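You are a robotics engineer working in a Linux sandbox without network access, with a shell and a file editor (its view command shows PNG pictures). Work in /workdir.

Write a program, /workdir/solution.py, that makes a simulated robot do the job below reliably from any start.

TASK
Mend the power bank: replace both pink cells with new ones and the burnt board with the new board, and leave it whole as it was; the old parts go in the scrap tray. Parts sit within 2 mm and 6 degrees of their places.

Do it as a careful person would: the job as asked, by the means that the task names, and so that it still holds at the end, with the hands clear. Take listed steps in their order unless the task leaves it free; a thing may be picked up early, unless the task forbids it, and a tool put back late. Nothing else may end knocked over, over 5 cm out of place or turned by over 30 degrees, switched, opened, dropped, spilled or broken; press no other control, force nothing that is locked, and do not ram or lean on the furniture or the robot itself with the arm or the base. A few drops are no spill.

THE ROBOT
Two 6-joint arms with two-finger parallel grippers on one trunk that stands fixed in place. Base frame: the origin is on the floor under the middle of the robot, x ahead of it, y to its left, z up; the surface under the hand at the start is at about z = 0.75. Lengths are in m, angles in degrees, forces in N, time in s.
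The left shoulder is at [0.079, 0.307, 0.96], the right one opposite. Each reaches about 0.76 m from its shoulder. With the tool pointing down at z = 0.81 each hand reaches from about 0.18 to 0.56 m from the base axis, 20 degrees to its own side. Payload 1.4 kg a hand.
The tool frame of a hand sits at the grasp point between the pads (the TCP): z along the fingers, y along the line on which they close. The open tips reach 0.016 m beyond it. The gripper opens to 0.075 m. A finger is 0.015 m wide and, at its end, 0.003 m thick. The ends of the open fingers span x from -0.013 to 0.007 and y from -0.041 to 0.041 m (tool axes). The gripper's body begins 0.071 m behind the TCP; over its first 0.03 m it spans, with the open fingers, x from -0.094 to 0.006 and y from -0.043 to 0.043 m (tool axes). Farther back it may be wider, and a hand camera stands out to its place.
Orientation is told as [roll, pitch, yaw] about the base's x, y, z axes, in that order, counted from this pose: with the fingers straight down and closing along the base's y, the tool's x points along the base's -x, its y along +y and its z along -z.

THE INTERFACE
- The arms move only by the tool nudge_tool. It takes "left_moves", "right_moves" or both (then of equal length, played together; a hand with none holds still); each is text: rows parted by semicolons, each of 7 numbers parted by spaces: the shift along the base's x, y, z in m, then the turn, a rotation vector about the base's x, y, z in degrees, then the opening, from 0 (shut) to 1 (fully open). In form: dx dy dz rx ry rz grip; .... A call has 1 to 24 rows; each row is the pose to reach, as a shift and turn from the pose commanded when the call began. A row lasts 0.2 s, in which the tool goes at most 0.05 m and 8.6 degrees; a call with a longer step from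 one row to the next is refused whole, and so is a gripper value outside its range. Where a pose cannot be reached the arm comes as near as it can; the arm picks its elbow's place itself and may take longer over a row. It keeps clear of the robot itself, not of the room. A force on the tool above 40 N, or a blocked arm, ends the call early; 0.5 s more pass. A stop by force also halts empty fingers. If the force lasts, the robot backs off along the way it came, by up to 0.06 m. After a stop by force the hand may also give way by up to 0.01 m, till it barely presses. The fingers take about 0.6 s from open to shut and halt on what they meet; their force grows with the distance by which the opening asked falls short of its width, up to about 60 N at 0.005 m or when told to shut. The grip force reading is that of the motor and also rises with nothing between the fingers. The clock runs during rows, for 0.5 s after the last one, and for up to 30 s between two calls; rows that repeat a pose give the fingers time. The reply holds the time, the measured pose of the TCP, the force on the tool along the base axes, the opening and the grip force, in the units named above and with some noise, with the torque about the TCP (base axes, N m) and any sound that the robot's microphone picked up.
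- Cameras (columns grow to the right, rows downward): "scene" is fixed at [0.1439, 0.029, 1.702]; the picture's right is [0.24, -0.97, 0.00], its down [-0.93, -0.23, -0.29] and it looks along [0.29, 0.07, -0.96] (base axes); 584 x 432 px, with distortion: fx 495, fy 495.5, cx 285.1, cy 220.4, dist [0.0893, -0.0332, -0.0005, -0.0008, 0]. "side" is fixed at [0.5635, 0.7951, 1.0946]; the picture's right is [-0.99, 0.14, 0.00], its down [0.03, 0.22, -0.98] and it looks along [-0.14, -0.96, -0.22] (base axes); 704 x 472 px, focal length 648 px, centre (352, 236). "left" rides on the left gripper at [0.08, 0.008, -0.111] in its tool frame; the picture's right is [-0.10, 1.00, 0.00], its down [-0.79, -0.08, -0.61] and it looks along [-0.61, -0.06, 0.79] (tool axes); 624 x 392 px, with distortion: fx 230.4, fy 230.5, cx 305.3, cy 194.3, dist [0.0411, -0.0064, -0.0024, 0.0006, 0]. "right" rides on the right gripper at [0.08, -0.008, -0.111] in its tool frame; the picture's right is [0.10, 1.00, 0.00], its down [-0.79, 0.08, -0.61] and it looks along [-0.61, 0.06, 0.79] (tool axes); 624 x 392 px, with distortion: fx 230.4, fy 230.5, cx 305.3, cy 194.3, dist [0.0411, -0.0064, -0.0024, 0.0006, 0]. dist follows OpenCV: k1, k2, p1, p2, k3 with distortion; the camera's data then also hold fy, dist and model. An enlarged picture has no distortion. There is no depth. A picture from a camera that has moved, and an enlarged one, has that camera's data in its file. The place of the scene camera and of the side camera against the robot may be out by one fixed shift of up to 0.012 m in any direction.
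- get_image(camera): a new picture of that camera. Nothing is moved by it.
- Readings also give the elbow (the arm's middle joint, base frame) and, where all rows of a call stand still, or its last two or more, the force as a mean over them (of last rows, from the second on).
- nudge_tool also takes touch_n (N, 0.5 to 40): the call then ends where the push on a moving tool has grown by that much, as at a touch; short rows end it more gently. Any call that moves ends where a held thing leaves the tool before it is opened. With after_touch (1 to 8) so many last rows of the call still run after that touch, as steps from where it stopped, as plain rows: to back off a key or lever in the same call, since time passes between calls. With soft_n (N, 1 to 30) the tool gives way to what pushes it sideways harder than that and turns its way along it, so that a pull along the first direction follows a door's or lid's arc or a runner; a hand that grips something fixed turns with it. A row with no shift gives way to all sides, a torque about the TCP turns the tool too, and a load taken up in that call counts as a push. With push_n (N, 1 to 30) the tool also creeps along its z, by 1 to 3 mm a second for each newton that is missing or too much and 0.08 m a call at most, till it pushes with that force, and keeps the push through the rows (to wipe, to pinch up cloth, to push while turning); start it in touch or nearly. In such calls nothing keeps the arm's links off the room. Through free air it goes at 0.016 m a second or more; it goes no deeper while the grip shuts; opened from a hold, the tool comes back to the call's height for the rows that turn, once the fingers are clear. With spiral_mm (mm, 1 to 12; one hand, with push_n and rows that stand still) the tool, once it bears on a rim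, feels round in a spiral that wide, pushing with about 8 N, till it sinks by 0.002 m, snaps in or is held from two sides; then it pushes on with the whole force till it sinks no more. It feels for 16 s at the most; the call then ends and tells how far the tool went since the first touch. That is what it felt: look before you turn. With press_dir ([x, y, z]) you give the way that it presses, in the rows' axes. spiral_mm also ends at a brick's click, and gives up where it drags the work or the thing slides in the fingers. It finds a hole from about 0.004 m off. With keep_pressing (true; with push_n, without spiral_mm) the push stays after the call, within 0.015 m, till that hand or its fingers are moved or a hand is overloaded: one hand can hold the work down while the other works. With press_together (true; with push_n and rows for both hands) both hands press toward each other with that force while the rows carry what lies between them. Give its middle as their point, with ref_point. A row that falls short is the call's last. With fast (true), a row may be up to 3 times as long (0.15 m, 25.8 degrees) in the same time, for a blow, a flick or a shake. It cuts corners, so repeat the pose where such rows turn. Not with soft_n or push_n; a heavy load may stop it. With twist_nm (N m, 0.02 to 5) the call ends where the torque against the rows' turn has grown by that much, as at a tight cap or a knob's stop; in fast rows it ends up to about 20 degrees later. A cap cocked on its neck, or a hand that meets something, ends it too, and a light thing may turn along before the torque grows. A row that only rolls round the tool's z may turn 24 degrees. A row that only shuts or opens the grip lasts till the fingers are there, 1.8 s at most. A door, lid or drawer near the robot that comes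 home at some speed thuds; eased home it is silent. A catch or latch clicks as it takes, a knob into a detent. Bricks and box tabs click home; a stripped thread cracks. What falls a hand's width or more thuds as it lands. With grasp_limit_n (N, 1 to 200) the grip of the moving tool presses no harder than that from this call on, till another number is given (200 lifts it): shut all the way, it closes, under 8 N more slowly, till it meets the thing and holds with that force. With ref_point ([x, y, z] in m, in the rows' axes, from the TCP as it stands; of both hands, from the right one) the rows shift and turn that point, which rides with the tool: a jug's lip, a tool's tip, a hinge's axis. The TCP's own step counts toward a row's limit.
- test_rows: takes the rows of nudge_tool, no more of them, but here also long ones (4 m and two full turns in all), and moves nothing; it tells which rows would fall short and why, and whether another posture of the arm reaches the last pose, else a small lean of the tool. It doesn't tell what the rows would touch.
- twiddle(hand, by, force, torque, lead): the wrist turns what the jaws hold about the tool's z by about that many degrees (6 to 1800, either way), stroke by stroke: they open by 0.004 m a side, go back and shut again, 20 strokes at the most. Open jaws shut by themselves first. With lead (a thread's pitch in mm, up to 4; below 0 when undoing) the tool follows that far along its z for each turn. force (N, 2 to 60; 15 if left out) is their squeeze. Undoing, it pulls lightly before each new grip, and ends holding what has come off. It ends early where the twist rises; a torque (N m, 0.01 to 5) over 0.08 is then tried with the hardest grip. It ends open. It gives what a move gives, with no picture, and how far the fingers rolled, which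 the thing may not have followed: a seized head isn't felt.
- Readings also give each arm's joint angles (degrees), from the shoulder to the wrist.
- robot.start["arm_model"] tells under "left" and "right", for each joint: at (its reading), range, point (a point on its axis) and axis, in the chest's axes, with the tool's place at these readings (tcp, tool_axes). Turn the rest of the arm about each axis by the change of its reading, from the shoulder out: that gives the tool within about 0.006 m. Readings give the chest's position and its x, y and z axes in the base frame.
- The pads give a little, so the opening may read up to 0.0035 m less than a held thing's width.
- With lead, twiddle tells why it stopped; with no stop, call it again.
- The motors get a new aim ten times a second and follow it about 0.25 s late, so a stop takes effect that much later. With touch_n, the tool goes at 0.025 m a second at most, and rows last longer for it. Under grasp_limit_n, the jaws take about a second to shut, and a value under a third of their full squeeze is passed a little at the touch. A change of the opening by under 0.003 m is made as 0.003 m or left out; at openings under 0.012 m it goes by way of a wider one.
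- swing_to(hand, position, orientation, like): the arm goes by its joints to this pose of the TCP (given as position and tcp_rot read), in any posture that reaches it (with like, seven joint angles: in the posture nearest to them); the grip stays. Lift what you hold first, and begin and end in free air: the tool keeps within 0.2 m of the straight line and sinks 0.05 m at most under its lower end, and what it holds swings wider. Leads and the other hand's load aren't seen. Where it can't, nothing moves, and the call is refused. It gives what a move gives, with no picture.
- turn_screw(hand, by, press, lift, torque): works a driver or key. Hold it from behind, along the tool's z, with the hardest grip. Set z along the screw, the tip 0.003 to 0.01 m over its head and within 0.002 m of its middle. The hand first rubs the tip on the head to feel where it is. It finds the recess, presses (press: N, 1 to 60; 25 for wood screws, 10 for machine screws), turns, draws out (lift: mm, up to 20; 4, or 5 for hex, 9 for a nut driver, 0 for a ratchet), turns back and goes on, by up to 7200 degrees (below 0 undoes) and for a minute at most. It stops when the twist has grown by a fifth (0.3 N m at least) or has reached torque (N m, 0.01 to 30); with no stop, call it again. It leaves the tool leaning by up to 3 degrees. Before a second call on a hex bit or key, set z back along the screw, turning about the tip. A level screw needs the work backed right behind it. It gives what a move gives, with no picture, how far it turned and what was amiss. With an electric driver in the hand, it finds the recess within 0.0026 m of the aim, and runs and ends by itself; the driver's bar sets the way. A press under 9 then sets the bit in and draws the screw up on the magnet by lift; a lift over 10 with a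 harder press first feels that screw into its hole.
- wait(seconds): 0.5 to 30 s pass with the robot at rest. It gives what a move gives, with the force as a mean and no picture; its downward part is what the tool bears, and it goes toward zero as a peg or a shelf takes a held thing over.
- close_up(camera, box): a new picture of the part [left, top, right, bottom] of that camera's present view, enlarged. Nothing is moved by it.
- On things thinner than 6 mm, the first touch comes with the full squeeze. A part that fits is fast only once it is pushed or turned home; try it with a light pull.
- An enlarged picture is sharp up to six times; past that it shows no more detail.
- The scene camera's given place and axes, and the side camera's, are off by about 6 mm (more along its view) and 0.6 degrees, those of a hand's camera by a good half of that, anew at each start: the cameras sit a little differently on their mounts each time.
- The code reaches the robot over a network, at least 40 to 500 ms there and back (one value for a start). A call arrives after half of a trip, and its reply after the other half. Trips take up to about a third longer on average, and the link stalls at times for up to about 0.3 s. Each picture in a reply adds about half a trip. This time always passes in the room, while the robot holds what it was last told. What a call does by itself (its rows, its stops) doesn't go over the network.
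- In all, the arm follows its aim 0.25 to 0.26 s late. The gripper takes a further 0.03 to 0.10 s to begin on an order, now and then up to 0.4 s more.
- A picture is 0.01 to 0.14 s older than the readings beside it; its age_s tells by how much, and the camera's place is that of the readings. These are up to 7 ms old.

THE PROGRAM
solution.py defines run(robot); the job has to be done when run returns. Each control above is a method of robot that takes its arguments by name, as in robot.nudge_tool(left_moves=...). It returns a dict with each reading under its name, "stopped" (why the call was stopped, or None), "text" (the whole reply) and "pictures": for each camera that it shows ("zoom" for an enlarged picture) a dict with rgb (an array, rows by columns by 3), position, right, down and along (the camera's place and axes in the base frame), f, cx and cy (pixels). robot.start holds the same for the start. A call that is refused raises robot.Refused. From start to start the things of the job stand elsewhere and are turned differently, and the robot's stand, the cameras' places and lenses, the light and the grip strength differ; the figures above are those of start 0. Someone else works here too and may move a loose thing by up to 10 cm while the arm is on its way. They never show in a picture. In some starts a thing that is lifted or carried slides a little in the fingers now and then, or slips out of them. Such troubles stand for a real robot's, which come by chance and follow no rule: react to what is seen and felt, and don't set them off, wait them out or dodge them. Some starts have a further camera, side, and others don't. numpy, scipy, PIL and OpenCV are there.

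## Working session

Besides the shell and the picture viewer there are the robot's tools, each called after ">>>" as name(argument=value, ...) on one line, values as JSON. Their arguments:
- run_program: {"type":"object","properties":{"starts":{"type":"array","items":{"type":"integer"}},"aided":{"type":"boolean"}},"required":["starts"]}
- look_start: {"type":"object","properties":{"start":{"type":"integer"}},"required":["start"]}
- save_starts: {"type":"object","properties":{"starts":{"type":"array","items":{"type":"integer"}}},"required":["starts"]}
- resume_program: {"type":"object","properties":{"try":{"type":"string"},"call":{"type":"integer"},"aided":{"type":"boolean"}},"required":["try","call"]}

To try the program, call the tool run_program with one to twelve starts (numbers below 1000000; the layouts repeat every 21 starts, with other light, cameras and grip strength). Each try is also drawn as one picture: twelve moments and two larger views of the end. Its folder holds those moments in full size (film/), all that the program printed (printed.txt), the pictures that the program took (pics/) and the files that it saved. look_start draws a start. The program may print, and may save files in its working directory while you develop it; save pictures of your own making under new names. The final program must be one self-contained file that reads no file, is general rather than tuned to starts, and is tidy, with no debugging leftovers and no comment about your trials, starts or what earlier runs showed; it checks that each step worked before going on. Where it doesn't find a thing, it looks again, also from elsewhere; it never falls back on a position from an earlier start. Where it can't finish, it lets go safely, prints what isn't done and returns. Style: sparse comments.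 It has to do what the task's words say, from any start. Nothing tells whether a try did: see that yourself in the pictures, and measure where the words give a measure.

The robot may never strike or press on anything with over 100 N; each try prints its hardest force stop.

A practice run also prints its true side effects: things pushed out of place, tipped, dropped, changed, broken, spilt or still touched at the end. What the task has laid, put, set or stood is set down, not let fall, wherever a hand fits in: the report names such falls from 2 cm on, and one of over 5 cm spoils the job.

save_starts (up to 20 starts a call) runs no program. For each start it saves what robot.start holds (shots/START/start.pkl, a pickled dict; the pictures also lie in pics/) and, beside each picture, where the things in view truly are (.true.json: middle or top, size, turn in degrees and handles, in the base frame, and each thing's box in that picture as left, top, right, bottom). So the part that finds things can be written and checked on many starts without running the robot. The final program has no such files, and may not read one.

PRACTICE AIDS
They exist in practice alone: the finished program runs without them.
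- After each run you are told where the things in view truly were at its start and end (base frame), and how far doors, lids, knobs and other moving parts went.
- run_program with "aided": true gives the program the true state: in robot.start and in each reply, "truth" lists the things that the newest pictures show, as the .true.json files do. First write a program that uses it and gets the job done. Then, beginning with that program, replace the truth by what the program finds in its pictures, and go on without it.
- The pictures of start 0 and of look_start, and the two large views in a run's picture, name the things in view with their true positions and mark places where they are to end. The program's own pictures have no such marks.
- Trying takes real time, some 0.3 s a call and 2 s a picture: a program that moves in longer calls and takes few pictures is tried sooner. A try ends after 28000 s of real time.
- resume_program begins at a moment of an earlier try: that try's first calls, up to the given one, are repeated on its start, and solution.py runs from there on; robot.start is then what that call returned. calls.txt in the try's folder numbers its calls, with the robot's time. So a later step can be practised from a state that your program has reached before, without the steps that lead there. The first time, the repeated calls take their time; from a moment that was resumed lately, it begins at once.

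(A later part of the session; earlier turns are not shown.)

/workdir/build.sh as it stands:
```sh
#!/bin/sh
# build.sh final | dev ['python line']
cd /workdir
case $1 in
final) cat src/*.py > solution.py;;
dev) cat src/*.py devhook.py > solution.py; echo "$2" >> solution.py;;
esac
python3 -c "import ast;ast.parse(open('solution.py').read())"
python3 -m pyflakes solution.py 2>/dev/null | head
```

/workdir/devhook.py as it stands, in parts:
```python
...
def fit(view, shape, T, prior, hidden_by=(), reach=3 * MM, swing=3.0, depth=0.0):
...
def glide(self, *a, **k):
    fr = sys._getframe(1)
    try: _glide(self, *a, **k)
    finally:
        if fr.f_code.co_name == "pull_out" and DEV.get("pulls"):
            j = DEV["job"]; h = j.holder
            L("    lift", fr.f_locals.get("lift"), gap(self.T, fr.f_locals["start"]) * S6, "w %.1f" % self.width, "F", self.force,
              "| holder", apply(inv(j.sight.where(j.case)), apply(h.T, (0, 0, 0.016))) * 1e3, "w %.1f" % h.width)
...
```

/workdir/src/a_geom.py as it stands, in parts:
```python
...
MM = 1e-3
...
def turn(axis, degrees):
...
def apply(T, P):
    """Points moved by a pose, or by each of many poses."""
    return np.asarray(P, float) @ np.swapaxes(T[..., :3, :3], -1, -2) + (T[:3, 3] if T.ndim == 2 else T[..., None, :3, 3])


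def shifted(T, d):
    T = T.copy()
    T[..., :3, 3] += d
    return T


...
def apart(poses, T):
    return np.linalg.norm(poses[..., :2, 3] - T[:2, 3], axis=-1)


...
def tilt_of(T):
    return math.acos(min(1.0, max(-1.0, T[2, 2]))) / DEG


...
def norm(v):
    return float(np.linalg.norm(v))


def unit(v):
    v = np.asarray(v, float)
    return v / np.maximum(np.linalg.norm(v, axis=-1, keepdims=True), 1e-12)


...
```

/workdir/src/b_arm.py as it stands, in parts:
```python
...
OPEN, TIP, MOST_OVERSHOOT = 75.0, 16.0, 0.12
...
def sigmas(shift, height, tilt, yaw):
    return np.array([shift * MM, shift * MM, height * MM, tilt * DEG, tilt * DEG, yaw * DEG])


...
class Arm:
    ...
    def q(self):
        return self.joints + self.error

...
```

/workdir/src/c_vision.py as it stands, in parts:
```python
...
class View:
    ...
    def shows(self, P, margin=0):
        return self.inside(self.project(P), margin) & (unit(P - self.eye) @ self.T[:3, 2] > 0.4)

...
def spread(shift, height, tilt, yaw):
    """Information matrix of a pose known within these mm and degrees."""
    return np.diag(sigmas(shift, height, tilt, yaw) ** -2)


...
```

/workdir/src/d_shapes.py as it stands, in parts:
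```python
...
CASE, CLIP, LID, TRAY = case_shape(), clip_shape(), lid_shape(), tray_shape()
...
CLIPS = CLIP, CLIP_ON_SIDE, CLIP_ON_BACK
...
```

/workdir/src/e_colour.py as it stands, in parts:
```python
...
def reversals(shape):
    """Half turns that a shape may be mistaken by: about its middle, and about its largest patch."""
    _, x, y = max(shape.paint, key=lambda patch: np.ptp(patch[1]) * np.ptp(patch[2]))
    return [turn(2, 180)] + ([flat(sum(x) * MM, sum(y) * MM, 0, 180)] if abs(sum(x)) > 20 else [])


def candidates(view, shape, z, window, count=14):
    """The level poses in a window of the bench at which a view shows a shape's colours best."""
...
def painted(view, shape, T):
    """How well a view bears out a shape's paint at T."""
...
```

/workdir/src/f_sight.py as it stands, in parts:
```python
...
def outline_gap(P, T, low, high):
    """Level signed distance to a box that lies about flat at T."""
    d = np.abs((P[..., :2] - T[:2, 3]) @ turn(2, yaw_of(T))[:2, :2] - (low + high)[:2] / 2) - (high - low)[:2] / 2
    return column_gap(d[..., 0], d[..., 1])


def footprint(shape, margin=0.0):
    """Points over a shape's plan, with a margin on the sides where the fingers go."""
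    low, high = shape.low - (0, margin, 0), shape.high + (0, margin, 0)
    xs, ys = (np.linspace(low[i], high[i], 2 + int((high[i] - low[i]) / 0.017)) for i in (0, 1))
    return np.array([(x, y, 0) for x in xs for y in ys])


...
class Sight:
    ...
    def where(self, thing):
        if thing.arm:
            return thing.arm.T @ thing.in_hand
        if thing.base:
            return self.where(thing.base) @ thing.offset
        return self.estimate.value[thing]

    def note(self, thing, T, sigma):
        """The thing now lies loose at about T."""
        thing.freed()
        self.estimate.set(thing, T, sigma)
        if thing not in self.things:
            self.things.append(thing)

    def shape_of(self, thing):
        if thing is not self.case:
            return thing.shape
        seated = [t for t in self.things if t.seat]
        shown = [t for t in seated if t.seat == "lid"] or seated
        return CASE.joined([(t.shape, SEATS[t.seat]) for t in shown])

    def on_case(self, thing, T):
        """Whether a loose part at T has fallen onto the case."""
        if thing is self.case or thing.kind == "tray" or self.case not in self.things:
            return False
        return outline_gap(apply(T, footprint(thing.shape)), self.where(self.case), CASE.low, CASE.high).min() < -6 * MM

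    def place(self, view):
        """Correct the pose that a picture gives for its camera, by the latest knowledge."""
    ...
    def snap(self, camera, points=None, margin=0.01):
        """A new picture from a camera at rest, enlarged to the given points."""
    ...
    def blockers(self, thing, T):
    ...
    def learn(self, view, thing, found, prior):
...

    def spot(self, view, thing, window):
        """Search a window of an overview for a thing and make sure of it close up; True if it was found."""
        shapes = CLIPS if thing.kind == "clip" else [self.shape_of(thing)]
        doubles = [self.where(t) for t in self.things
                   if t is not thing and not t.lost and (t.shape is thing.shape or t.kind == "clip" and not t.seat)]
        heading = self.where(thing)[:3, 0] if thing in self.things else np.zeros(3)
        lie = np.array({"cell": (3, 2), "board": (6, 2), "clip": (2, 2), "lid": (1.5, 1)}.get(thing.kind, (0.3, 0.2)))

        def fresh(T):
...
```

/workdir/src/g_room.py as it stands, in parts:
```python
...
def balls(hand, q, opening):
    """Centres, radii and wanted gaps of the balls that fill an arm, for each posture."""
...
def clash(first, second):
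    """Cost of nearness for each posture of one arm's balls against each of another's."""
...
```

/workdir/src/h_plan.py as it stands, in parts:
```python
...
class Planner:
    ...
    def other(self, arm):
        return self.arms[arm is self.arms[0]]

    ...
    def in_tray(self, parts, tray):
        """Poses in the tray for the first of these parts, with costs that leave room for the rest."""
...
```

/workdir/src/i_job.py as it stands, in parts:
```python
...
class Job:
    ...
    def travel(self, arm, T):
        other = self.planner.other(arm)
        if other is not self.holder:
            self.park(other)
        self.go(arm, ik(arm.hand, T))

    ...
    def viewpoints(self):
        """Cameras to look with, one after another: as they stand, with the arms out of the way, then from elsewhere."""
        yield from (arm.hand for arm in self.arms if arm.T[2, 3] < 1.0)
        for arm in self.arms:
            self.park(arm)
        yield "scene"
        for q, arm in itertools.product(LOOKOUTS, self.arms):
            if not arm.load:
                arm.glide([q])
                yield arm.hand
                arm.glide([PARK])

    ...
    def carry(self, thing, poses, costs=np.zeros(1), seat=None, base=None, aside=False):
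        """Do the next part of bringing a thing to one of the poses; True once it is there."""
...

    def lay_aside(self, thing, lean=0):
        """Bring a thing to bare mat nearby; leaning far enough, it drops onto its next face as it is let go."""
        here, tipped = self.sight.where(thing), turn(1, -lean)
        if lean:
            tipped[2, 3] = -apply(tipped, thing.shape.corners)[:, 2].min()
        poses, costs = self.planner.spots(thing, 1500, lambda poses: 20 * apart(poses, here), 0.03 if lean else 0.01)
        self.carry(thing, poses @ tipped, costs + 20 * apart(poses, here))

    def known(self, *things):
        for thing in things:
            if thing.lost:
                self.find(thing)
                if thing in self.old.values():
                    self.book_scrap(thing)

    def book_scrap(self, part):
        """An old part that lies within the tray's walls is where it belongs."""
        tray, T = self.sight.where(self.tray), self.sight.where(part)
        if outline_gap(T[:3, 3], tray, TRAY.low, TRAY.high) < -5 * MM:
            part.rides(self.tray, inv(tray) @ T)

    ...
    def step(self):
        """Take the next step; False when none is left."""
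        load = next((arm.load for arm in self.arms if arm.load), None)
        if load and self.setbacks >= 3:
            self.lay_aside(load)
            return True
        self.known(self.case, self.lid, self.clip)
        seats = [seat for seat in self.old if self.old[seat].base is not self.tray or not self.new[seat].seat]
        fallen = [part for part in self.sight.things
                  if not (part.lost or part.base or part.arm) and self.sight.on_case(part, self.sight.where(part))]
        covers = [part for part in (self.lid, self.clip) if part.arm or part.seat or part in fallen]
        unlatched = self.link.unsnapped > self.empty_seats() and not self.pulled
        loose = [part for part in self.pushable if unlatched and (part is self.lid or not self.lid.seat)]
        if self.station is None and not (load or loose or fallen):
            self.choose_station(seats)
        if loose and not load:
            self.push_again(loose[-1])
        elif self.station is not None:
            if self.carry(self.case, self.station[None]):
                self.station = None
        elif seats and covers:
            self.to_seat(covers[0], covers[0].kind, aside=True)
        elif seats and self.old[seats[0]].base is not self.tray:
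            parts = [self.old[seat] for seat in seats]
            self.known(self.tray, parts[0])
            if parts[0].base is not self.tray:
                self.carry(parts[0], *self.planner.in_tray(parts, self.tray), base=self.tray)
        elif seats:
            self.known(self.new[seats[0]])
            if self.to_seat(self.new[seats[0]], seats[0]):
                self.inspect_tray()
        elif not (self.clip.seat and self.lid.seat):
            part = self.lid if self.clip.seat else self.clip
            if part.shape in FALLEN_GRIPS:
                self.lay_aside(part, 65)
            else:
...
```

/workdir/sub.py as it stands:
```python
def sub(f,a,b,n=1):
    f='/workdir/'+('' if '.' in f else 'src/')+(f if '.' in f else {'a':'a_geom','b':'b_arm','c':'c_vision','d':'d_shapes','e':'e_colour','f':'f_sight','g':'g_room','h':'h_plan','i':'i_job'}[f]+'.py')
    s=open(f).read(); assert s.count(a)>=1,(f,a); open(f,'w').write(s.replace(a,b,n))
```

```bash
cd /workdir && cat > p1.py <<'EOF'
from sub import sub
s=open('src/f_sight.py').read()
a=s.index('    def spot(self')
s=s[:a]+'''    def guesses(self, view, thing, group):
        """The poses to try for a thing seen at these level ones, each with whether it rests on another thing."""
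        def raised(T, way):
            return shifted(T, way * unit(view.eye - T[:3, 3]))

        perched = self.on_case(thing, group[0])
        guesses = [(raised(T, 0.01 * (perched and not thing.base)), perched) for T in group]
        rims = [outline_gap(apply(group[0], footprint(thing.shape)), self.where(t), t.shape.low, t.shape.high)
                for t in self.things if t.kind in ("case", "tray")]
        if thing.kind == "cell" and any(np.abs(gaps).min() < 8 * MM for gaps in rims):
            guesses += [(raised(T, 0.02) @ turn(1, pitch), True) for T in group for pitch in (30, -30)]
        return guesses

    def spot(self, view, thing, window):
        """Search a window of an overview for a thing and make sure of it close up; True if it was found."""
        shapes = CLIPS if thing.kind == "clip" else [self.shape_of(thing)]
        doubles = [self.where(t) for t in self.things
                   if t is not thing and not t.lost and (t.shape is thing.shape or t.kind == "clip" and not t.seat)]
        heading = self.where(thing)[:3, 0] if thing in self.things else np.zeros(3)
        lie = np.array({"cell": (3, 2), "board": (6, 2), "clip": (2, 2), "lid": (1.5, 1)}.get(thing.kind, (0.3, 0.2)))

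        def fresh(T):
            return all(norm((T - double)[:2, 3]) > 0.014 for double in doubles)

        def trial(zoom, shape, T, perched):
            height, tilt = lie + 5 * perched
            prior = spread(10, height + 4, tilt + (1 if view.camera == "scene" else 3), 10)
            found = fit(zoom, shape, T, prior, self.blockers(thing, T), 9 * MM, 10, 0.01 * (perched or shape is LID))
            paint = painted(zoom, shape, found.T)
            likely = 0.02 * (T[:3, 0] @ heading) + 0.08 * (shape is CLIP) - 0.1 * (tilt_of(T) > 1)
            return found.merit + 0.4 * paint + likely, found, paint, shape, T, prior, sigmas(40, height, tilt, 15)

        level = self.where(thing)[2, 3] if thing.base else thing.rest
        starts = list(filter(fresh, candidates(view, shapes[0], level, window)))
        for _ in range(4):
            if not starts:
                break
            lead = starts[0]
            group = [T for T in starts if apart(T, lead) < 0.025][:2] + [lead @ F for F in reversals(shapes[0])]
            starts = [T for T in starts if apart(T, lead) >= 0.025]
            guesses = self.guesses(view, thing, group)
            zoom = self.snap(view.camera, np.vstack([apply(T, shapes[0].corners) for T, _ in guesses]), 0.015)
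            zoom.mat = view.mat
            trials = [trial(zoom, shape, *guess) for shape in shapes for guess in guesses]
            _, found, paint, shape, T, prior, sigma = max(trials, key=lambda t: t[0])
            if (found.merit >= 0.5 and found.count >= 25 and paint > max(0.3, 1.05 - found.merit) and fresh(found.T)
                    and view.shows(apply(found.T, shape.corners), -4).all()):
                if thing.kind == "clip":
                    thing.shape = shape
                self.note(thing, T, sigma)
                self.learn(zoom, thing, found, prior)
                self.place(view)
                return True
        return False
'''
open('src/f_sight.py','w').write(s)
sub('i','''        if outline_gap(T[:3, 3], tray, TRAY.low, TRAY.high) < -5 * MM:
''','''        if outline_gap(apply(T, footprint(part.shape)), tray, TRAY.low, TRAY.high).max() < 3 * MM:
''')
sub('i','''            if not arm.load:
                arm.glide([q])
''','''            other = self.planner.other(arm)
            if not arm.load and clash(balls(arm.hand, q[None], OPEN), balls(other.hand, other.q[None], OPEN)) < 1:
                arm.glide([q])
''')
sub('i','''        seats = [seat for seat in self.old if self.old[seat].base is not self.tray or not self.new[seat].seat]
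''','''        scrap = [part for part in self.old.values() if part.base is not self.tray and part in self.sight.things]
        seats = [seat for seat in self.old if self.old[seat] in scrap or not self.new[seat].seat]
''')
sub('i','''        elif seats and self.old[seats[0]].base is not self.tray:
            parts = [self.old[seat] for seat in seats]
            self.known(self.tray, parts[0])
            if parts[0].base is not self.tray:
                self.carry(parts[0], *self.planner.in_tray(parts, self.tray), base=self.tray)
''','''        elif seats and self.old[seats[0]] in scrap:
            self.to_tray(scrap)
''')
sub('i','''    def lay_aside(self, thing, lean=0):
''','''    def to_tray(self, parts):
        """Work on the first of these old parts; if it stays lost, the rest of the job goes on without it."""
        self.known(self.tray)
        if parts[0].lost and self.setbacks >= 4:
            self.sight.things.remove(parts[0])
            return
        self.known(parts[0])
        if parts[0].base is not self.tray:
            self.carry(parts[0], *self.planner.in_tray(parts, self.tray), base=self.tray)

    def lay_aside(self, thing, lean=0):
''')
EOF
python3 p1.py; grep -n "def tilt_of" -A3 src/a_geom.py; ls runs/060_start141/s02*; grep -n "book\|def spot\|spot" devhook.py | head
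```

```text
97:def tilt_of(T):
98-    return math.acos(min(1.0, max(-1.0, T[2, 2]))) / DEG
99-
100-
runs/060_start141/s0213.pkl
runs/060_start141/s0216.pkl
runs/060_start141/s0248.pkl
runs/060_start141/s0268.pkl
runs/060_start141/s0295.pkl
72:_book = Job.book_scrap
73:def book(self, part): _book(self, part); L("  booked", part.name, part.base is self.tray, part.base and (part.offset[:3, 3] * 1e3).round(), "err", true_of(part) and true_of(self.tray) and ((self.sight.where(part) - self.sight.where(self.tray))[:2, 3] - np.subtract(true_of(part)["centre"], true_of(self.tray)["centre"])[:2]) * 1e3)
74:Job.book_scrap = book
```

```bash
cd /workdir && ./build.sh dev 'DEV["keep"]=1; DEV["resume"]="/workdir/runs/060_start141/s0216.pkl"; DEV["until"]=lambda j: j.new["left cell"].seat'
```

```text
(no output)
```

>>> resume_program(try="060_start141", call=216, aided=true)

```text
start 141: the program ran to its end; ended at 448 s after 90 calls; force stops 0; side effects: none; picture: runs/061_start141/film.png
truly, at the start (base frame, m): power bank case middle [0.342, 0.027, 0.763], turned -131.0 degrees; new board middle [0.427, 0.14, 0.766], turned -89.0 degrees; new green cell middle [0.505, -0.012, 0.759], turned -37.0 degrees; new green cell middle [0.282, 0.271, 0.759], turned -120.0 degrees; white power bank lid middle [0.351, 0.037, 0.768], turned -131.0 degrees; burnt board middle [0.376, 0.065, 0.763], turned -131.0 degrees; scrap tray top [0.355, -0.115, 0.754], turned -90.0 degrees; red scrap tray middle [0.355, -0.115, 0.765], turned -90.0 degrees; white spares tray middle [0.414, 0.18, 0.756], turned -89.0 degrees; warmer switch middle [0.537, 0.164, 0.783], slid to -0.0 (shut 0.0, open 0.016); large water bottle middle [0.588, -0.271, 0.907], turned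 -50.0 degrees; blue bottle cap middle [0.588, -0.271, 1.061], turned -50.0 degrees; screen warmer middle [0.62, 0.23, 0.785], turned -90.0 degrees; blue opening pick middle [0.539, 0.385, 0.75], turned -81.0 degrees; blue opening pick middle [0.579, 0.386, 0.75], turned -100.0 degrees
truly, at the end (base frame, m): power bank case middle [0.341, 0.029, 0.763], turned -90.0 degrees; new board middle [0.427, 0.14, 0.766], turned -89.0 degrees; new green cell middle [0.505, -0.012, 0.759], turned -37.0 degrees; new green cell middle [0.357, 0.029, 0.763], turned -91.0 degrees; yellow cell clip middle [0.42, 0.057, 0.757], turned 14.0 degrees; white power bank lid middle [0.398, 0.314, 0.759], turned -1.0 degrees; pink cell middle [0.327, -0.112, 0.763], turned -91.0 degrees; pink cell middle [0.324, 0.029, 0.763], turned -90.0 degrees; burnt board middle [0.341, 0.08, 0.763], turned -90.0 degrees; scrap tray top [0.355, -0.115, 0.754], turned -90.0 degrees; blue bottle cap middle [0.588, -0.271, 1.061], turned -50.0 degrees; large water bottle middle [0.588, -0.271, 0.907], turned -50.0 degrees; clear beaker middle [0.545, 0.505, 0.853], turned -90.0 degrees; white spares tray middle [0.414, 0.18, 0.756], turned -89.0 degrees; red scrap tray middle [0.355, -0.115, 0.765], turned -90.0 degrees; antistatic brush middle [0.468, 0.599, 0.804], turned -86.0 degrees
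truly, parts that move: warmer switch slides from 0 (shut) to 16 (open) mm: -0 at the start, -0 to -0 on the way, -0 at the end
Not done: the pink cell is not in the scrap tray; the burnt board is not in the scrap tray; the new cell is not in its place; the new board is not in its place; the cell clip is not in its place; the lid is not in its place; the power bank is not back where it lay.
troubles 0 calls 306 pics 30 real 259 cpu 20
```

```bash
cd /workdir && mkdir -p snap/062 && cp src/*.py snap/062/ && ./build.sh dev 'DEV["keep"]=1'; df -h /workdir | tail -1; du -sh runs
```

```text
/dev/vda        252G   53G   30G  65% /
51G	runs
```

>>> run_program(starts=[151,152,153,154,155,156,157,158,159,160,161,162], aided=true)

```text
start 151: the program ran to its end; ended at 1018 s after 604 calls; force stops 0; side effects: none; picture: runs/062_start151/film.png
truly, at the start (base frame, m): power bank case middle [0.473, -0.01, 0.763], turned -79.0 degrees; new board middle [0.477, 0.147, 0.766], turned -85.0 degrees; new green cell middle [0.387, 0.316, 0.759], turned 132.0 degrees; new green cell middle [0.4, 0.153, 0.763], turned 162.0 degrees; white power bank lid middle [0.47, 0.004, 0.768], turned -79.0 degrees; burnt board middle [0.464, 0.04, 0.763], turned -79.0 degrees; scrap tray top [0.612, -0.086, 0.754], turned -46.0 degrees; white spares tray middle [0.462, 0.185, 0.756], turned -85.0 degrees; warmer switch middle [0.637, 0.114, 0.783], slid to -0.0 (shut 0.0, open 0.016); red scrap tray middle [0.612, -0.086, 0.765], turned -46.0 degrees; blue opening pick middle [0.638, 0.335, 0.75], turned -81.0 degrees
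truly, at the end (base frame, m): power bank case middle [0.456, -0.016, 0.763], turned -80.0 degrees; new board middle [0.446, 0.034, 0.763], turned -80.0 degrees; new green cell middle [0.44, -0.019, 0.763], turned -80.0 degrees; new green cell middle [0.472, -0.013, 0.763], turned -79.0 degrees; white power bank lid middle [0.453, -0.002, 0.768], turned -79.0 degrees; pink cell middle [0.636, -0.067, 0.763], turned -17.0 degrees; pink cell middle [0.613, -0.096, 0.763], turned -46.0 degrees; burnt board middle [0.597, -0.107, 0.758], turned 44.0 degrees; scrap tray top [0.616, -0.085, 0.754], turned -47.0 degrees; blue bottle cap middle [0.688, -0.321, 1.061], turned -50.0 degrees; white spares tray middle [0.462, 0.185, 0.756], turned -85.0 degrees
truly, parts that move: warmer switch slides from 0 (shut) to 16 (open) mm: -0 at the start, -0 to -0 on the way, -0 at the end
The power bank is mended.
troubles 0 calls 604 pics 164 real 727 cpu 80

start 152: the program ran to its end; ended at 1475 s after 896 calls; force stops 0; side effects: none; picture: runs/062_start152/film.png
truly, at the start (base frame, m): power bank case middle [0.444, -0.125, 0.763], turned 178.0 degrees; new board middle [0.527, 0.183, 0.766], turned -131.0 degrees; new green cell middle [0.582, 0.08, 0.759], turned 164.0 degrees; new green cell middle [0.632, 0.135, 0.759], turned -23.0 degrees; white power bank lid middle [0.458, -0.125, 0.768], turned 178.0 degrees; scrap tray top [0.392, 0.08, 0.754], turned -154.0 degrees; large water bottle middle [0.366, -0.324, 0.907], turned -95.0 degrees; blue bottle cap middle [0.366, -0.324, 1.061], turned -95.0 degrees; red scrap tray middle [0.392, 0.08, 0.765], turned -154.0 degrees; clear swing hood middle [0.474, -0.504, 0.943], turned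 to -0.0 degrees (shut 0.0, open 72.0); white spares tray middle [0.544, 0.222, 0.756], turned -131.0 degrees; white glue spreader middle [0.629, -0.219, 0.753], turned -127.0 degrees; blue swing-hood box middle [0.482, -0.512, 0.912], turned -135.0 degrees; tall black gift box lid middle [0.563, -0.472, 0.946], turned -135.0 degrees; tall black gift box middle [0.563, -0.472, 0.92], turned -135.0 degrees; warmer switch middle [0.637, 0.019, 0.783], slid to -0.0 (shut 0.0, open 0.016)
truly, at the end (base frame, m): power bank case middle [0.44, -0.124, 0.763], turned 178.0 degrees; new board middle [0.491, -0.126, 0.763], turned 175.0 degrees; new green cell middle [0.441, -0.108, 0.763], turned -179.0 degrees; new green cell middle [0.44, -0.14, 0.763], turned 178.0 degrees; white power bank lid middle [0.454, -0.124, 0.768], turned 179.0 degrees; pink cell middle [0.41, 0.06, 0.763], turned 23.0 degrees; pink cell middle [0.394, 0.097, 0.763], turned 24.0 degrees; burnt board middle [0.377, 0.118, 0.758], turned 114.0 degrees; scrap tray top [0.393, 0.081, 0.754], turned -156.0 degrees; blue bottle cap middle [0.366, -0.324, 1.061], turned -95.0 degrees; large water bottle middle [0.366, -0.324, 0.907], turned -95.0 degrees; clear swing hood middle [0.474, -0.504, 0.943], turned to -0.0 degrees (shut 0.0, open 72.0); white lotion bottle cap middle [0.482, -0.609, 1.048], turned -108.0 degrees; blue swing-hood box middle [0.482, -0.512, 0.912], turned -135.0 degrees; steel wristwatch middle [0.35, -0.615, 0.899], turned -107.0 degrees; tall black gift box lid middle [0.563, -0.472, 0.946], turned -135.0 degrees
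truly, parts that move: clear swing hood turns from 0 (shut) to 72 (open) degrees: -0 at the start, -0 to -0 on the way, -0 at the end; warmer switch slides from 0 (shut) to 16 (open) mm: -0 at the start, -0 to -0 on the way, -0 at the end; watch bracelet end turns from 0 (shut) to 100 (open) degrees: -0 at the start, -0 to -0 on the way, -0 at the end
Setback: something is in the way of the lid
Setback: the new cell is not to be seen
Setback: something is in the way of the fingertips
Setback: something is in the way of the fingertips
The power bank is mended.
troubles 4 calls 896 pics 220 real 1027 cpu 124

start 153: the program ran to its end; ended at 890 s after 644 calls; force stops 0; side effects: none; picture: runs/062_start153/film.png
truly, at the start (base frame, m): power bank case middle [0.523, -0.149, 0.763], turned -100.0 degrees; new board middle [0.62, 0.11, 0.766], turned -144.0 degrees; new green cell middle [0.469, 0.116, 0.759], turned -133.0 degrees; new green cell middle [0.618, -0.069, 0.759], turned -55.0 degrees; white power bank lid middle [0.525, -0.135, 0.768], turned -100.0 degrees; burnt board middle [0.532, -0.098, 0.763], turned -100.0 degrees; scrap tray top [0.426, -0.041, 0.754], turned 126.0 degrees; blue bottle cap middle [0.436, -0.325, 1.061], turned -95.0 degrees; large water bottle middle [0.436, -0.325, 0.907], turned -95.0 degrees; red scrap tray middle [0.426, -0.041, 0.765], turned 126.0 degrees; clear swing hood middle [0.544, -0.505, 0.943], turned to -0.0 degrees (shut 0.0, open 72.0); blue swing-hood box middle [0.552, -0.512, 0.912], turned -135.0 degrees; tall black gift box lid middle [0.634, -0.472, 0.946], turned -135.0 degrees; steel wristwatch middle [0.42, -0.615, 0.899], turned -107.0 degrees; tall black gift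 box middle [0.634, -0.472, 0.92], turned -135.0 degrees; watch bracelet end middle [0.451, -0.624, 0.897], turned to -0.0 degrees (shut 0.0, open 100.0)
truly, at the end (base frame, m): power bank case middle [0.534, -0.152, 0.763], turned -101.0 degrees; new board middle [0.544, -0.102, 0.763], turned -100.0 degrees; new green cell middle [0.55, -0.155, 0.763], turned -101.0 degrees; new green cell middle [0.518, -0.149, 0.763], turned -101.0 degrees; white power bank lid middle [0.537, -0.138, 0.768], turned -100.0 degrees; pink cell middle [0.431, -0.053, 0.763], turned -53.0 degrees; pink cell middle [0.455, -0.031, 0.763], turned -53.0 degrees; burnt board middle [0.396, -0.065, 0.758], turned -143.0 degrees; scrap tray top [0.425, -0.04, 0.754], turned 126.0 degrees; blue bottle cap middle [0.436, -0.325, 1.061], turned -95.0 degrees; large water bottle middle [0.436, -0.325, 0.907], turned -95.0 degrees; clear swing hood middle [0.544, -0.505, 0.943], turned to -0.0 degrees (shut 0.0, open 72.0); steel wristwatch middle [0.42, -0.615, 0.899], turned -107.0 degrees; white lotion bottle cap middle [0.553, -0.609, 1.048], turned -108.0 degrees; blue swing-hood box middle [0.552, -0.512, 0.912], turned -135.0 degrees; watch bracelet end middle [0.451, -0.624, 0.897], turned to -0.0 degrees (shut 0.0, open 100.0)
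truly, parts that move: clear swing hood turns from 0 (shut) to 72 (open) degrees: -0 at the start, -0 to -0 on the way, -0 at the end; watch bracelet end turns from 0 (shut) to 100 (open) degrees: -0 at the start, -0 to -0 on the way, -0 at the end; warmer switch slides from 0 (shut) to 16 (open) mm: -0 at the start, -0 to -0 on the way, -0 at the end
The power bank is mended.
troubles 0 calls 644 pics 165 real 722 cpu 97

start 154: the program ran to its end; ended at 1047 s after 673 calls; force stops 0; side effects: none; picture: runs/062_start154/film.png
truly, at the start (base frame, m): power bank case middle [0.364, -0.06, 0.763], turned -72.0 degrees; new board middle [0.394, 0.13, 0.766], turned -86.0 degrees; new green cell middle [0.585, -0.128, 0.759], turned -151.0 degrees; new green cell middle [0.268, 0.153, 0.759], turned 97.0 degrees; white power bank lid middle [0.359, -0.047, 0.768], turned -72.0 degrees; burnt board middle [0.348, -0.012, 0.763], turned -72.0 degrees; scrap tray top [0.355, -0.215, 0.754], turned -90.0 degrees; white spares tray middle [0.379, 0.169, 0.756], turned -86.0 degrees; red scrap tray middle [0.355, -0.215, 0.765], turned -90.0 degrees; warmer switch middle [0.537, 0.064, 0.783], slid to -0.0 (shut 0.0, open 0.016); blue bottle cap middle [0.588, -0.371, 1.061], turned -50.0 degrees; large water bottle middle [0.588, -0.371, 0.907], turned -50.0 degrees; screen warmer middle [0.62, 0.13, 0.785], turned -90.0 degrees; blue opening pick middle [0.539, 0.285, 0.75], turned -81.0 degrees; blue opening pick middle [0.579, 0.286, 0.75], turned -100.0 degrees
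truly, at the end (base frame, m): power bank case middle [0.361, -0.056, 0.763], turned -71.0 degrees; new board middle [0.345, -0.008, 0.763], turned -71.0 degrees; new green cell middle [0.376, -0.051, 0.764], turned -72.0 degrees; new green cell middle [0.345, -0.061, 0.763], turned -71.0 degrees; yellow cell clip middle [0.361, -0.056, 0.767], turned -71.0 degrees; white power bank lid middle [0.357, -0.043, 0.768], turned -72.0 degrees; pink cell middle [0.328, -0.222, 0.763], turned -90.0 degrees; pink cell middle [0.399, -0.225, 0.763], turned -91.0 degrees; burnt board middle [0.366, -0.219, 0.758], turned 180.0 degrees; scrap tray top [0.357, -0.218, 0.754], turned -90.0 degrees; blue bottle cap middle [0.588, -0.371, 1.061], turned -50.0 degrees; red scrap tray middle [0.357, -0.218, 0.765], turned -90.0 degrees; clear beaker middle [0.545, 0.405, 0.853], turned -90.0 degrees; large water bottle middle [0.588, -0.371, 0.907], turned -50.0 degrees; antistatic brush middle [0.468, 0.499, 0.804], turned -86.0 degrees; white spares tray middle [0.379, 0.169, 0.756], turned -86.0 degrees
truly, parts that move: warmer switch slides from 0 (shut) to 16 (open) mm: -0 at the start, -0 to -0 on the way, -0 at the end
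Setback: something is in the way of the burnt board
The power bank is mended.
troubles 1 calls 673 pics 186 real 761 cpu 92

start 155: the program ran to its end; ended at 1042 s after 702 calls; force stops 0; side effects: none; picture: runs/062_start155/film.png
truly, at the start (base frame, m): power bank case middle [0.383, -0.085, 0.763], turned -144.0 degrees; new board middle [0.375, 0.048, 0.766], turned -90.0 degrees; new green cell middle [0.482, 0.102, 0.759], turned -25.0 degrees; new green cell middle [0.402, 0.265, 0.759], turned 160.0 degrees; white power bank lid middle [0.395, -0.076, 0.768], turned -144.0 degrees; burnt board middle [0.425, -0.055, 0.763], turned -144.0 degrees; scrap tray top [0.535, -0.17, 0.754], turned -172.0 degrees; white spares tray middle [0.363, 0.088, 0.756], turned -90.0 degrees; red scrap tray middle [0.535, -0.17, 0.765], turned -172.0 degrees; large water bottle middle [0.638, -0.371, 0.907], turned -50.0 degrees; blue bottle cap middle [0.638, -0.371, 1.061], turned -50.0 degrees; warmer switch middle [0.587, 0.064, 0.783], slid to -0.0 (shut 0.0, open 0.016)
truly, at the end (base frame, m): power bank case middle [0.42, -0.085, 0.763], turned -145.0 degrees; new board middle [0.462, -0.056, 0.763], turned -147.0 degrees; new green cell middle [0.429, -0.099, 0.763], turned -146.0 degrees; new green cell middle [0.411, -0.072, 0.763], turned -146.0 degrees; white power bank lid middle [0.432, -0.077, 0.768], turned -145.0 degrees; pink cell middle [0.538, -0.194, 0.763], turned 11.0 degrees; pink cell middle [0.535, -0.168, 0.763], turned -166.0 degrees; burnt board middle [0.524, -0.142, 0.758], turned -67.0 degrees; scrap tray top [0.528, -0.164, 0.754], turned -169.0 degrees; blue bottle cap middle [0.638, -0.371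, 1.061], turned -50.0 degrees; antistatic brush middle [0.518, 0.499, 0.804], turned -86.0 degrees; large water bottle middle [0.638, -0.371, 0.907], turned -50.0 degrees; clear beaker middle [0.595, 0.405, 0.853], turned -90.0 degrees
truly, parts that move: warmer switch slides from 0 (shut) to 16 (open) mm: -0 at the start, -0 to -0 on the way, -0 at the end
Setback: a pose is out of reach
The power bank is mended.
troubles 1 calls 702 pics 185 real 780 cpu 105

start 156: the program ran to its end; ended at 887 s after 614 calls; force stops 0; side effects: none; picture: runs/062_start156/film.png
truly, at the start (base frame, m): power bank case middle [0.412, -0.057, 0.763], turned -92.0 degrees; new board middle [0.439, 0.094, 0.766], turned -70.0 degrees; new green cell middle [0.559, -0.13, 0.759], turned 34.0 degrees; new green cell middle [0.282, 0.107, 0.759], turned -116.0 degrees; white power bank lid middle [0.412, -0.043, 0.768], turned -92.0 degrees; burnt board middle [0.413, -0.006, 0.763], turned -92.0 degrees; scrap tray top [0.405, -0.215, 0.754], turned -90.0 degrees; red scrap tray middle [0.405, -0.215, 0.765], turned -90.0 degrees; antistatic brush middle [0.518, 0.499, 0.804], turned -86.0 degrees; clear beaker middle [0.595, 0.405, 0.853], turned -90.0 degrees; large water bottle middle [0.638, -0.371, 0.907], turned -50.0 degrees; blue bottle cap middle [0.638, -0.371, 1.061], turned -50.0 degrees; water-damaged green board middle [0.605, 0.545, 0.802], turned -86.0 degrees; white spares tray middle [0.414, 0.128, 0.756], turned -70.0 degrees; blue opening pick middle [0.589, 0.285, 0.75], turned -81.0 degrees; blue opening pick middle [0.629, 0.286, 0.75], turned -100.0 degrees
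truly, at the end (base frame, m): power bank case middle [0.413, -0.053, 0.763], turned -92.0 degrees; new board middle [0.414, -0.002, 0.763], turned -92.0 degrees; new green cell middle [0.396, -0.053, 0.763], turned -91.0 degrees; new green cell middle [0.429, -0.053, 0.763], turned -92.0 degrees; yellow cell clip middle [0.413, -0.053, 0.767], turned -91.0 degrees; white power bank lid middle [0.413, -0.039, 0.768], turned -91.0 degrees; pink cell middle [0.4, -0.231, 0.763], turned -90.0 degrees; pink cell middle [0.434, -0.226, 0.763], turned -90.0 degrees; burnt board middle [0.376, -0.218, 0.758], turned 0.0 degrees; scrap tray top [0.407, -0.218, 0.754], turned -90.0 degrees; blue bottle cap middle [0.638, -0.371, 1.061], turned -50.0 degrees; red scrap tray middle [0.407, -0.218, 0.765], turned -90.0 degrees; clear beaker middle [0.595, 0.405, 0.853], turned -90.0 degrees; large water bottle middle [0.638, -0.371, 0.907], turned -50.0 degrees
truly, parts that move: warmer switch slides from 0 (shut) to 16 (open) mm: -0 at the start, -0 to -0 on the way, -0 at the end
Setback: the cell clip is not to be seen
The power bank is mended.
troubles 1 calls 614 pics 163 real 681 cpu 87

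start 157: the program ran to its end; ended at 1148 s after 745 calls; force stops 0; side effects: none; picture: runs/062_start157/film.png
truly, at the start (base frame, m): power bank case middle [0.461, -0.065, 0.763], turned -79.0 degrees; new board middle [0.495, 0.056, 0.766], turned -83.0 degrees; new green cell middle [0.597, 0.2, 0.759], turned 167.0 degrees; new green cell middle [0.606, 0.088, 0.759], turned -60.0 degrees; white power bank lid middle [0.458, -0.052, 0.768], turned -79.0 degrees; burnt board middle [0.451, -0.015, 0.763], turned -79.0 degrees; scrap tray top [0.635, -0.092, 0.754], turned -38.0 degrees; white spares tray middle [0.478, 0.095, 0.756], turned -83.0 degrees; antistatic brush middle [0.618, 0.499, 0.804], turned -86.0 degrees; red scrap tray middle [0.635, -0.092, 0.765], turned -38.0 degrees; clear beaker middle [0.695, 0.405, 0.853], turned -90.0 degrees
truly, at the end (base frame, m): power bank case middle [0.457, -0.064, 0.763], turned -76.0 degrees; new board middle [0.445, -0.015, 0.763], turned -77.0 degrees; new green cell middle [0.473, -0.06, 0.763], turned -76.0 degrees; new green cell middle [0.441, -0.068, 0.763], turned -76.0 degrees; white power bank lid middle [0.454, -0.05, 0.768], turned -77.0 degrees; pink cell middle [0.616, -0.094, 0.763], turned -129.0 degrees; pink cell middle [0.641, -0.114, 0.763], turned -129.0 degrees; burnt board middle [0.672, -0.064, 0.758], turned 37.0 degrees; scrap tray top [0.636, -0.091, 0.754], turned -38.0 degrees
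truly, parts that move: warmer switch slides from 0 (shut) to 16 (open) mm: -0 at the start, -0 to -0 on the way, -0 at the end
The power bank is mended.
troubles 0 calls 745 pics 200 real 797 cpu 91

start 158: the program ran to its end; ended at 848 s after 578 calls; force stops 0; side effects: none; picture: runs/062_start158/film.png
truly, at the start (base frame, m): power bank case middle [0.329, -0.01, 0.763], turned -128.0 degrees; new board middle [0.38, 0.169, 0.766], turned -79.0 degrees; new green cell middle [0.416, 0.331, 0.759], turned 14.0 degrees; new green cell middle [0.498, 0.155, 0.759], turned 67.0 degrees; white power bank lid middle [0.338, 0.001, 0.768], turned -128.0 degrees; burnt board middle [0.361, 0.03, 0.763], turned -128.0 degrees; scrap tray top [0.507, -0.031, 0.754], turned -107.0 degrees; white spares tray middle [0.36, 0.206, 0.756], turned -79.0 degrees; red scrap tray middle [0.507, -0.031, 0.765], turned -107.0 degrees; warmer switch middle [0.537, 0.164, 0.783], slid to -0.0 (shut 0.0, open 0.016); large water bottle middle [0.588, -0.271, 0.907], turned -50.0 degrees; screen warmer middle [0.62, 0.23, 0.785], turned -90.0 degrees; blue bottle cap middle [0.588, -0.271, 1.061], turned -50.0 degrees; blue opening pick middle [0.538, 0.385, 0.75], turned -81.0 degrees; blue opening pick middle [0.579, 0.386, 0.75], turned -100.0 degrees
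truly, at the end (base frame, m): power bank case middle [0.332, -0.013, 0.763], turned -131.0 degrees; new board middle [0.365, 0.026, 0.763], turned -131.0 degrees; new green cell middle [0.32, -0.002, 0.763], turned -131.0 degrees; new green cell middle [0.344, -0.023, 0.763], turned -131.0 degrees; white power bank lid middle [0.341, -0.002, 0.768], turned -131.0 degrees; pink cell middle [0.531, -0.023, 0.763], turned -16.0 degrees; pink cell middle [0.528, -0.055, 0.763], turned -17.0 degrees; burnt board middle [0.483, -0.028, 0.758], turned -17.0 degrees; scrap tray top [0.51, -0.033, 0.754], turned -107.0 degrees; blue bottle cap middle [0.588, -0.271, 1.061], turned -50.0 degrees; large water bottle middle [0.588, -0.271, 0.907], turned -50.0 degrees; white spares tray middle [0.36, 0.206, 0.756], turned -79.0 degrees; clear beaker middle [0.545, 0.505, 0.853], turned -90.0 degrees
truly, parts that move: warmer switch slides from 0 (shut) to 16 (open) mm: -0 at the start, -0 to -0 on the way, -0 at the end
Setback: the cell clip has been moved
The power bank is mended.
troubles 1 calls 578 pics 154 real 664 cpu 77

start 159: the program ran to its end; ended at 893 s after 588 calls; force stops 0; side effects: none; picture: runs/062_start159/film.png
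truly, at the start (base frame, m): power bank case middle [0.364, -0.078, 0.763], turned -129.0 degrees; new board middle [0.407, 0.101, 0.766], turned -85.0 degrees; new green cell middle [0.494, 0.02, 0.759], turned -173.0 degrees; new green cell middle [0.484, 0.197, 0.759], turned -49.0 degrees; white power bank lid middle [0.372, -0.067, 0.768], turned -129.0 degrees; burnt board middle [0.396, -0.038, 0.763], turned -129.0 degrees; scrap tray top [0.526, -0.109, 0.754], turned 128.0 degrees; white spares tray middle [0.391, 0.14, 0.756], turned -85.0 degrees; red scrap tray middle [0.526, -0.109, 0.765], turned 128.0 degrees; large water bottle middle [0.638, -0.371, 0.907], turned -50.0 degrees; blue bottle cap middle [0.638, -0.371, 1.061], turned -50.0 degrees; warmer switch middle [0.587, 0.064, 0.783], slid to -0.0 (shut 0.0, open 0.016); white glue spreader middle [0.75, -0.111, 0.753], turned -82.0 degrees; screen warmer middle [0.67, 0.13, 0.785], turned -90.0 degrees; blue opening pick middle [0.589, 0.285, 0.75], turned -81.0 degrees
truly, at the end (base frame, m): power bank case middle [0.36, -0.079, 0.763], turned -131.0 degrees; new board middle [0.393, -0.04, 0.763], turned -131.0 degrees; new green cell middle [0.347, -0.068, 0.763], turned -131.0 degrees; new green cell middle [0.372, -0.09, 0.763], turned -130.0 degrees; white power bank lid middle [0.369, -0.068, 0.768], turned -131.0 degrees; pink cell middle [0.51, -0.134, 0.763], turned -51.0 degrees; pink cell middle [0.564, -0.091, 0.763], turned -51.0 degrees; burnt board middle [0.534, -0.104, 0.758], turned 38.0 degrees; scrap tray top [0.527, -0.11, 0.754], turned 129.0 degrees; blue bottle cap middle [0.638, -0.371, 1.061], turned -50.0 degrees; antistatic brush middle [0.518, 0.499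, 0.804], turned -86.0 degrees; white spares tray middle [0.391, 0.14, 0.756], turned -85.0 degrees; clear beaker middle [0.595, 0.405, 0.853], turned -90.0 degrees; large water bottle middle [0.638, -0.371, 0.907], turned -50.0 degrees
truly, parts that move: warmer switch slides from 0 (shut) to 16 (open) mm: -0 at the start, -0 to -0 on the way, -0 at the end
The power bank is mended.
troubles 0 calls 588 pics 160 real 656 cpu 76

start 160: the program ran to its end; ended at 1024 s after 720 calls; force stops 0; side effects: none; picture: runs/062_start160/film.png
truly, at the start (base frame, m): power bank case middle [0.503, -0.114, 0.763], turned -154.0 degrees; new board middle [0.487, 0.141, 0.766], turned -142.0 degrees; new green cell middle [0.556, 0.063, 0.759], turned 62.0 degrees; new green cell middle [0.582, 0.296, 0.759], turned -47.0 degrees; white power bank lid middle [0.516, -0.108, 0.768], turned -154.0 degrees; burnt board middle [0.549, -0.092, 0.763], turned -154.0 degrees; scrap tray top [0.354, -0.037, 0.754], turned 50.0 degrees; large water bottle middle [0.366, -0.325, 0.907], turned -95.0 degrees; blue bottle cap middle [0.366, -0.325, 1.061], turned -95.0 degrees; red scrap tray middle [0.354, -0.037, 0.765], turned 50.0 degrees; clear swing hood middle [0.473, -0.505, 0.943], turned to -0.0 degrees (shut 0.0, open 72.0); blue swing-hood box middle [0.482, -0.512, 0.912], turned -135.0 degrees; tall black gift box lid middle [0.563, -0.472, 0.946], turned -135.0 degrees; tall black gift box middle [0.563, -0.472, 0.92], turned -135.0 degrees; white glue spreader middle [0.629, -0.22, 0.753], turned -127.0 degrees; pink lip care carton middle [0.532, -0.551, 0.932], turned -115.0 degrees
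truly, at the end (base frame, m): power bank case middle [0.496, -0.117, 0.763], turned -155.0 degrees; new board middle [0.542, -0.095, 0.763], turned -156.0 degrees; new green cell middle [0.502, -0.131, 0.763], turned -155.0 degrees; new green cell middle [0.489, -0.102, 0.763], turned -156.0 degrees; white power bank lid middle [0.508, -0.111, 0.768], turned -155.0 degrees; pink cell middle [0.327, -0.023, 0.763], turned -130.0 degrees; pink cell middle [0.353, -0.046, 0.763], turned -130.0 degrees; burnt board middle [0.385, -0.064, 0.758], turned -39.0 degrees; scrap tray top [0.353, -0.038, 0.754], turned 50.0 degrees; blue bottle cap middle [0.366, -0.325, 1.061], turned -95.0 degrees; large water bottle middle [0.366, -0.325, 0.907], turned -95.0 degrees; clear swing hood middle [0.473, -0.505, 0.943], turned to -0.0 degrees (shut 0.0, open 72.0); white lotion bottle cap middle [0.482, -0.609, 1.048], turned -108.0 degrees; blue swing-hood box middle [0.482, -0.512, 0.912], turned -135.0 degrees; steel wristwatch middle [0.35, -0.615, 0.899], turned -107.0 degrees; tall black gift box lid middle [0.563, -0.472, 0.946], turned -135.0 degrees
truly, parts that move: clear swing hood turns from 0 (shut) to 72 (open) degrees: -0 at the start, -0 to -0 on the way, -0 at the end; watch bracelet end turns from 0 (shut) to 100 (open) degrees: -0 at the start, -0 to -0 on the way, -0 at the end; warmer switch slides from 0 (shut) to 16 (open) mm: -0 at the start, -0 to -0 on the way, -0 at the end
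The power bank is mended.
troubles 0 calls 720 pics 176 real 774 cpu 94

start 161: the program ran to its end; ended at 1115 s after 665 calls; force stops 0; side effects: none; picture: runs/062_start161/film.png
truly, at the start (base frame, m): power bank case middle [0.486, -0.126, 0.763], turned -108.0 degrees; new board middle [0.356, 0.023, 0.766], turned -88.0 degrees; new green cell middle [0.253, -0.158, 0.759], turned -65.0 degrees; new green cell middle [0.32, -0.055, 0.759], turned 174.0 degrees; white power bank lid middle [0.49, -0.112, 0.768], turned -108.0 degrees; scrap tray top [0.305, -0.265, 0.754], turned -90.0 degrees; red scrap tray middle [0.305, -0.265, 0.765], turned -90.0 degrees; white spares tray middle [0.343, 0.062, 0.756], turned -88.0 degrees; warmer switch middle [0.487, 0.014, 0.783], slid to -0.0 (shut 0.0, open 0.016); large water bottle middle [0.538, -0.421, 0.907], turned -50.0 degrees; blue bottle cap middle [0.538, -0.421, 1.061], turned -50.0 degrees; screen warmer middle [0.57, 0.08, 0.785], turned -90.0 degrees; blue opening pick middle [0.489, 0.235, 0.75], turned -81.0 degrees; white glue spreader middle [0.65, -0.161, 0.753], turned -82.0 degrees; clear beaker middle [0.495, 0.355, 0.853], turned -90.0 degrees
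truly, at the end (base frame, m): power bank case middle [0.474, -0.13, 0.763], turned -108.0 degrees; new board middle [0.49, -0.082, 0.763], turned -108.0 degrees; new green cell middle [0.459, -0.125, 0.763], turned -108.0 degrees; new green cell middle [0.49, -0.135, 0.763], turned -108.0 degrees; white power bank lid middle [0.478, -0.117, 0.768], turned -107.0 degrees; pink cell middle [0.276, -0.273, 0.763], turned -90.0 degrees; pink cell middle [0.312, -0.276, 0.763], turned -90.0 degrees; burnt board middle [0.336, -0.267, 0.758], turned 179.0 degrees; scrap tray top [0.307, -0.268, 0.754], turned -90.0 degrees; blue bottle cap middle [0.538, -0.421, 1.061], turned -50.0 degrees; clear beaker middle [0.495, 0.355, 0.853], turned -90.0 degrees; antistatic brush middle [0.418, 0.449, 0.804], turned -86.0 degrees; large water bottle middle [0.538, -0.421, 0.907], turned -50.0 degrees; red scrap tray middle [0.307, -0.268, 0.765], turned -90.0 degrees; water-damaged green board middle [0.505, 0.495, 0.802], turned -86.0 degrees; kitchen scale tare button middle [0.444, 0.595, 0.819], slid to -0.0 (shut 0.0, open 0.002)
truly, parts that move: warmer switch slides from 0 (shut) to 16 (open) mm: -0 at the start, -0 to -0 on the way, -0 at the end; kitchen scale tare button slides from 0 (shut) to 2 (open) mm: -0 at the start, -0 to -0 on the way, -0 at the end
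The power bank is mended.
troubles 0 calls 665 pics 175 real 774 cpu 87

start 162: the program ran to its end; ended at 1095 s after 601 calls; force stops 0; side effects: none; picture: runs/062_start162/film.png
truly, at the start (base frame, m): power bank case middle [0.342, 0.027, 0.763], turned -131.0 degrees; new board middle [0.427, 0.14, 0.766], turned -89.0 degrees; new green cell middle [0.505, -0.012, 0.759], turned -37.0 degrees; new green cell middle [0.282, 0.271, 0.759], turned -120.0 degrees; white power bank lid middle [0.351, 0.037, 0.768], turned -131.0 degrees; burnt board middle [0.376, 0.065, 0.763], turned -131.0 degrees; scrap tray top [0.355, -0.115, 0.754], turned -90.0 degrees; white spares tray middle [0.414, 0.18, 0.756], turned -89.0 degrees; warmer switch middle [0.537, 0.164, 0.783], slid to -0.0 (shut 0.0, open 0.016); red scrap tray middle [0.355, -0.115, 0.765], turned -90.0 degrees; screen warmer middle [0.62, 0.23, 0.785], turned -90.0 degrees; blue opening pick middle [0.539, 0.385, 0.75], turned -81.0 degrees; blue opening pick middle [0.579, 0.386, 0.75], turned -100.0 degrees; blue bottle cap middle [0.588, -0.271, 1.061], turned -50.0 degrees; clear beaker middle [0.545, 0.505, 0.853], turned -90.0 degrees; large water bottle middle [0.588, -0.271, 0.907], turned -50.0 degrees
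truly, at the end (base frame, m): power bank case middle [0.344, 0.028, 0.763], turned -129.0 degrees; new board middle [0.376, 0.067, 0.763], turned -130.0 degrees; new green cell middle [0.331, 0.038, 0.763], turned -130.0 degrees; new green cell middle [0.356, 0.017, 0.763], turned -129.0 degrees; white power bank lid middle [0.353, 0.039, 0.768], turned -130.0 degrees; pink cell middle [0.352, -0.13, 0.763], turned -90.0 degrees; pink cell middle [0.313, -0.122, 0.763], turned -89.0 degrees; burnt board middle [0.385, -0.117, 0.758], turned 1.0 degrees; scrap tray top [0.356, -0.117, 0.754], turned -90.0 degrees; blue bottle cap middle [0.588, -0.271, 1.061], turned -50.0 degrees; large water bottle middle [0.588, -0.271, 0.907], turned -50.0 degrees; clear beaker middle [0.545, 0.505, 0.853], turned -90.0 degrees; white spares tray middle [0.414, 0.18, 0.756], turned -89.0 degrees; red scrap tray middle [0.356, -0.117, 0.765], turned -90.0 degrees; antistatic brush middle [0.468, 0.599, 0.804], turned -86.0 degrees
truly, parts that move: warmer switch slides from 0 (shut) to 16 (open) mm: -0 at the start, -0 to -0 on the way, -0 at the end
The power bank is mended.
troubles 0 calls 601 pics 162 real 749 cpu 89
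```

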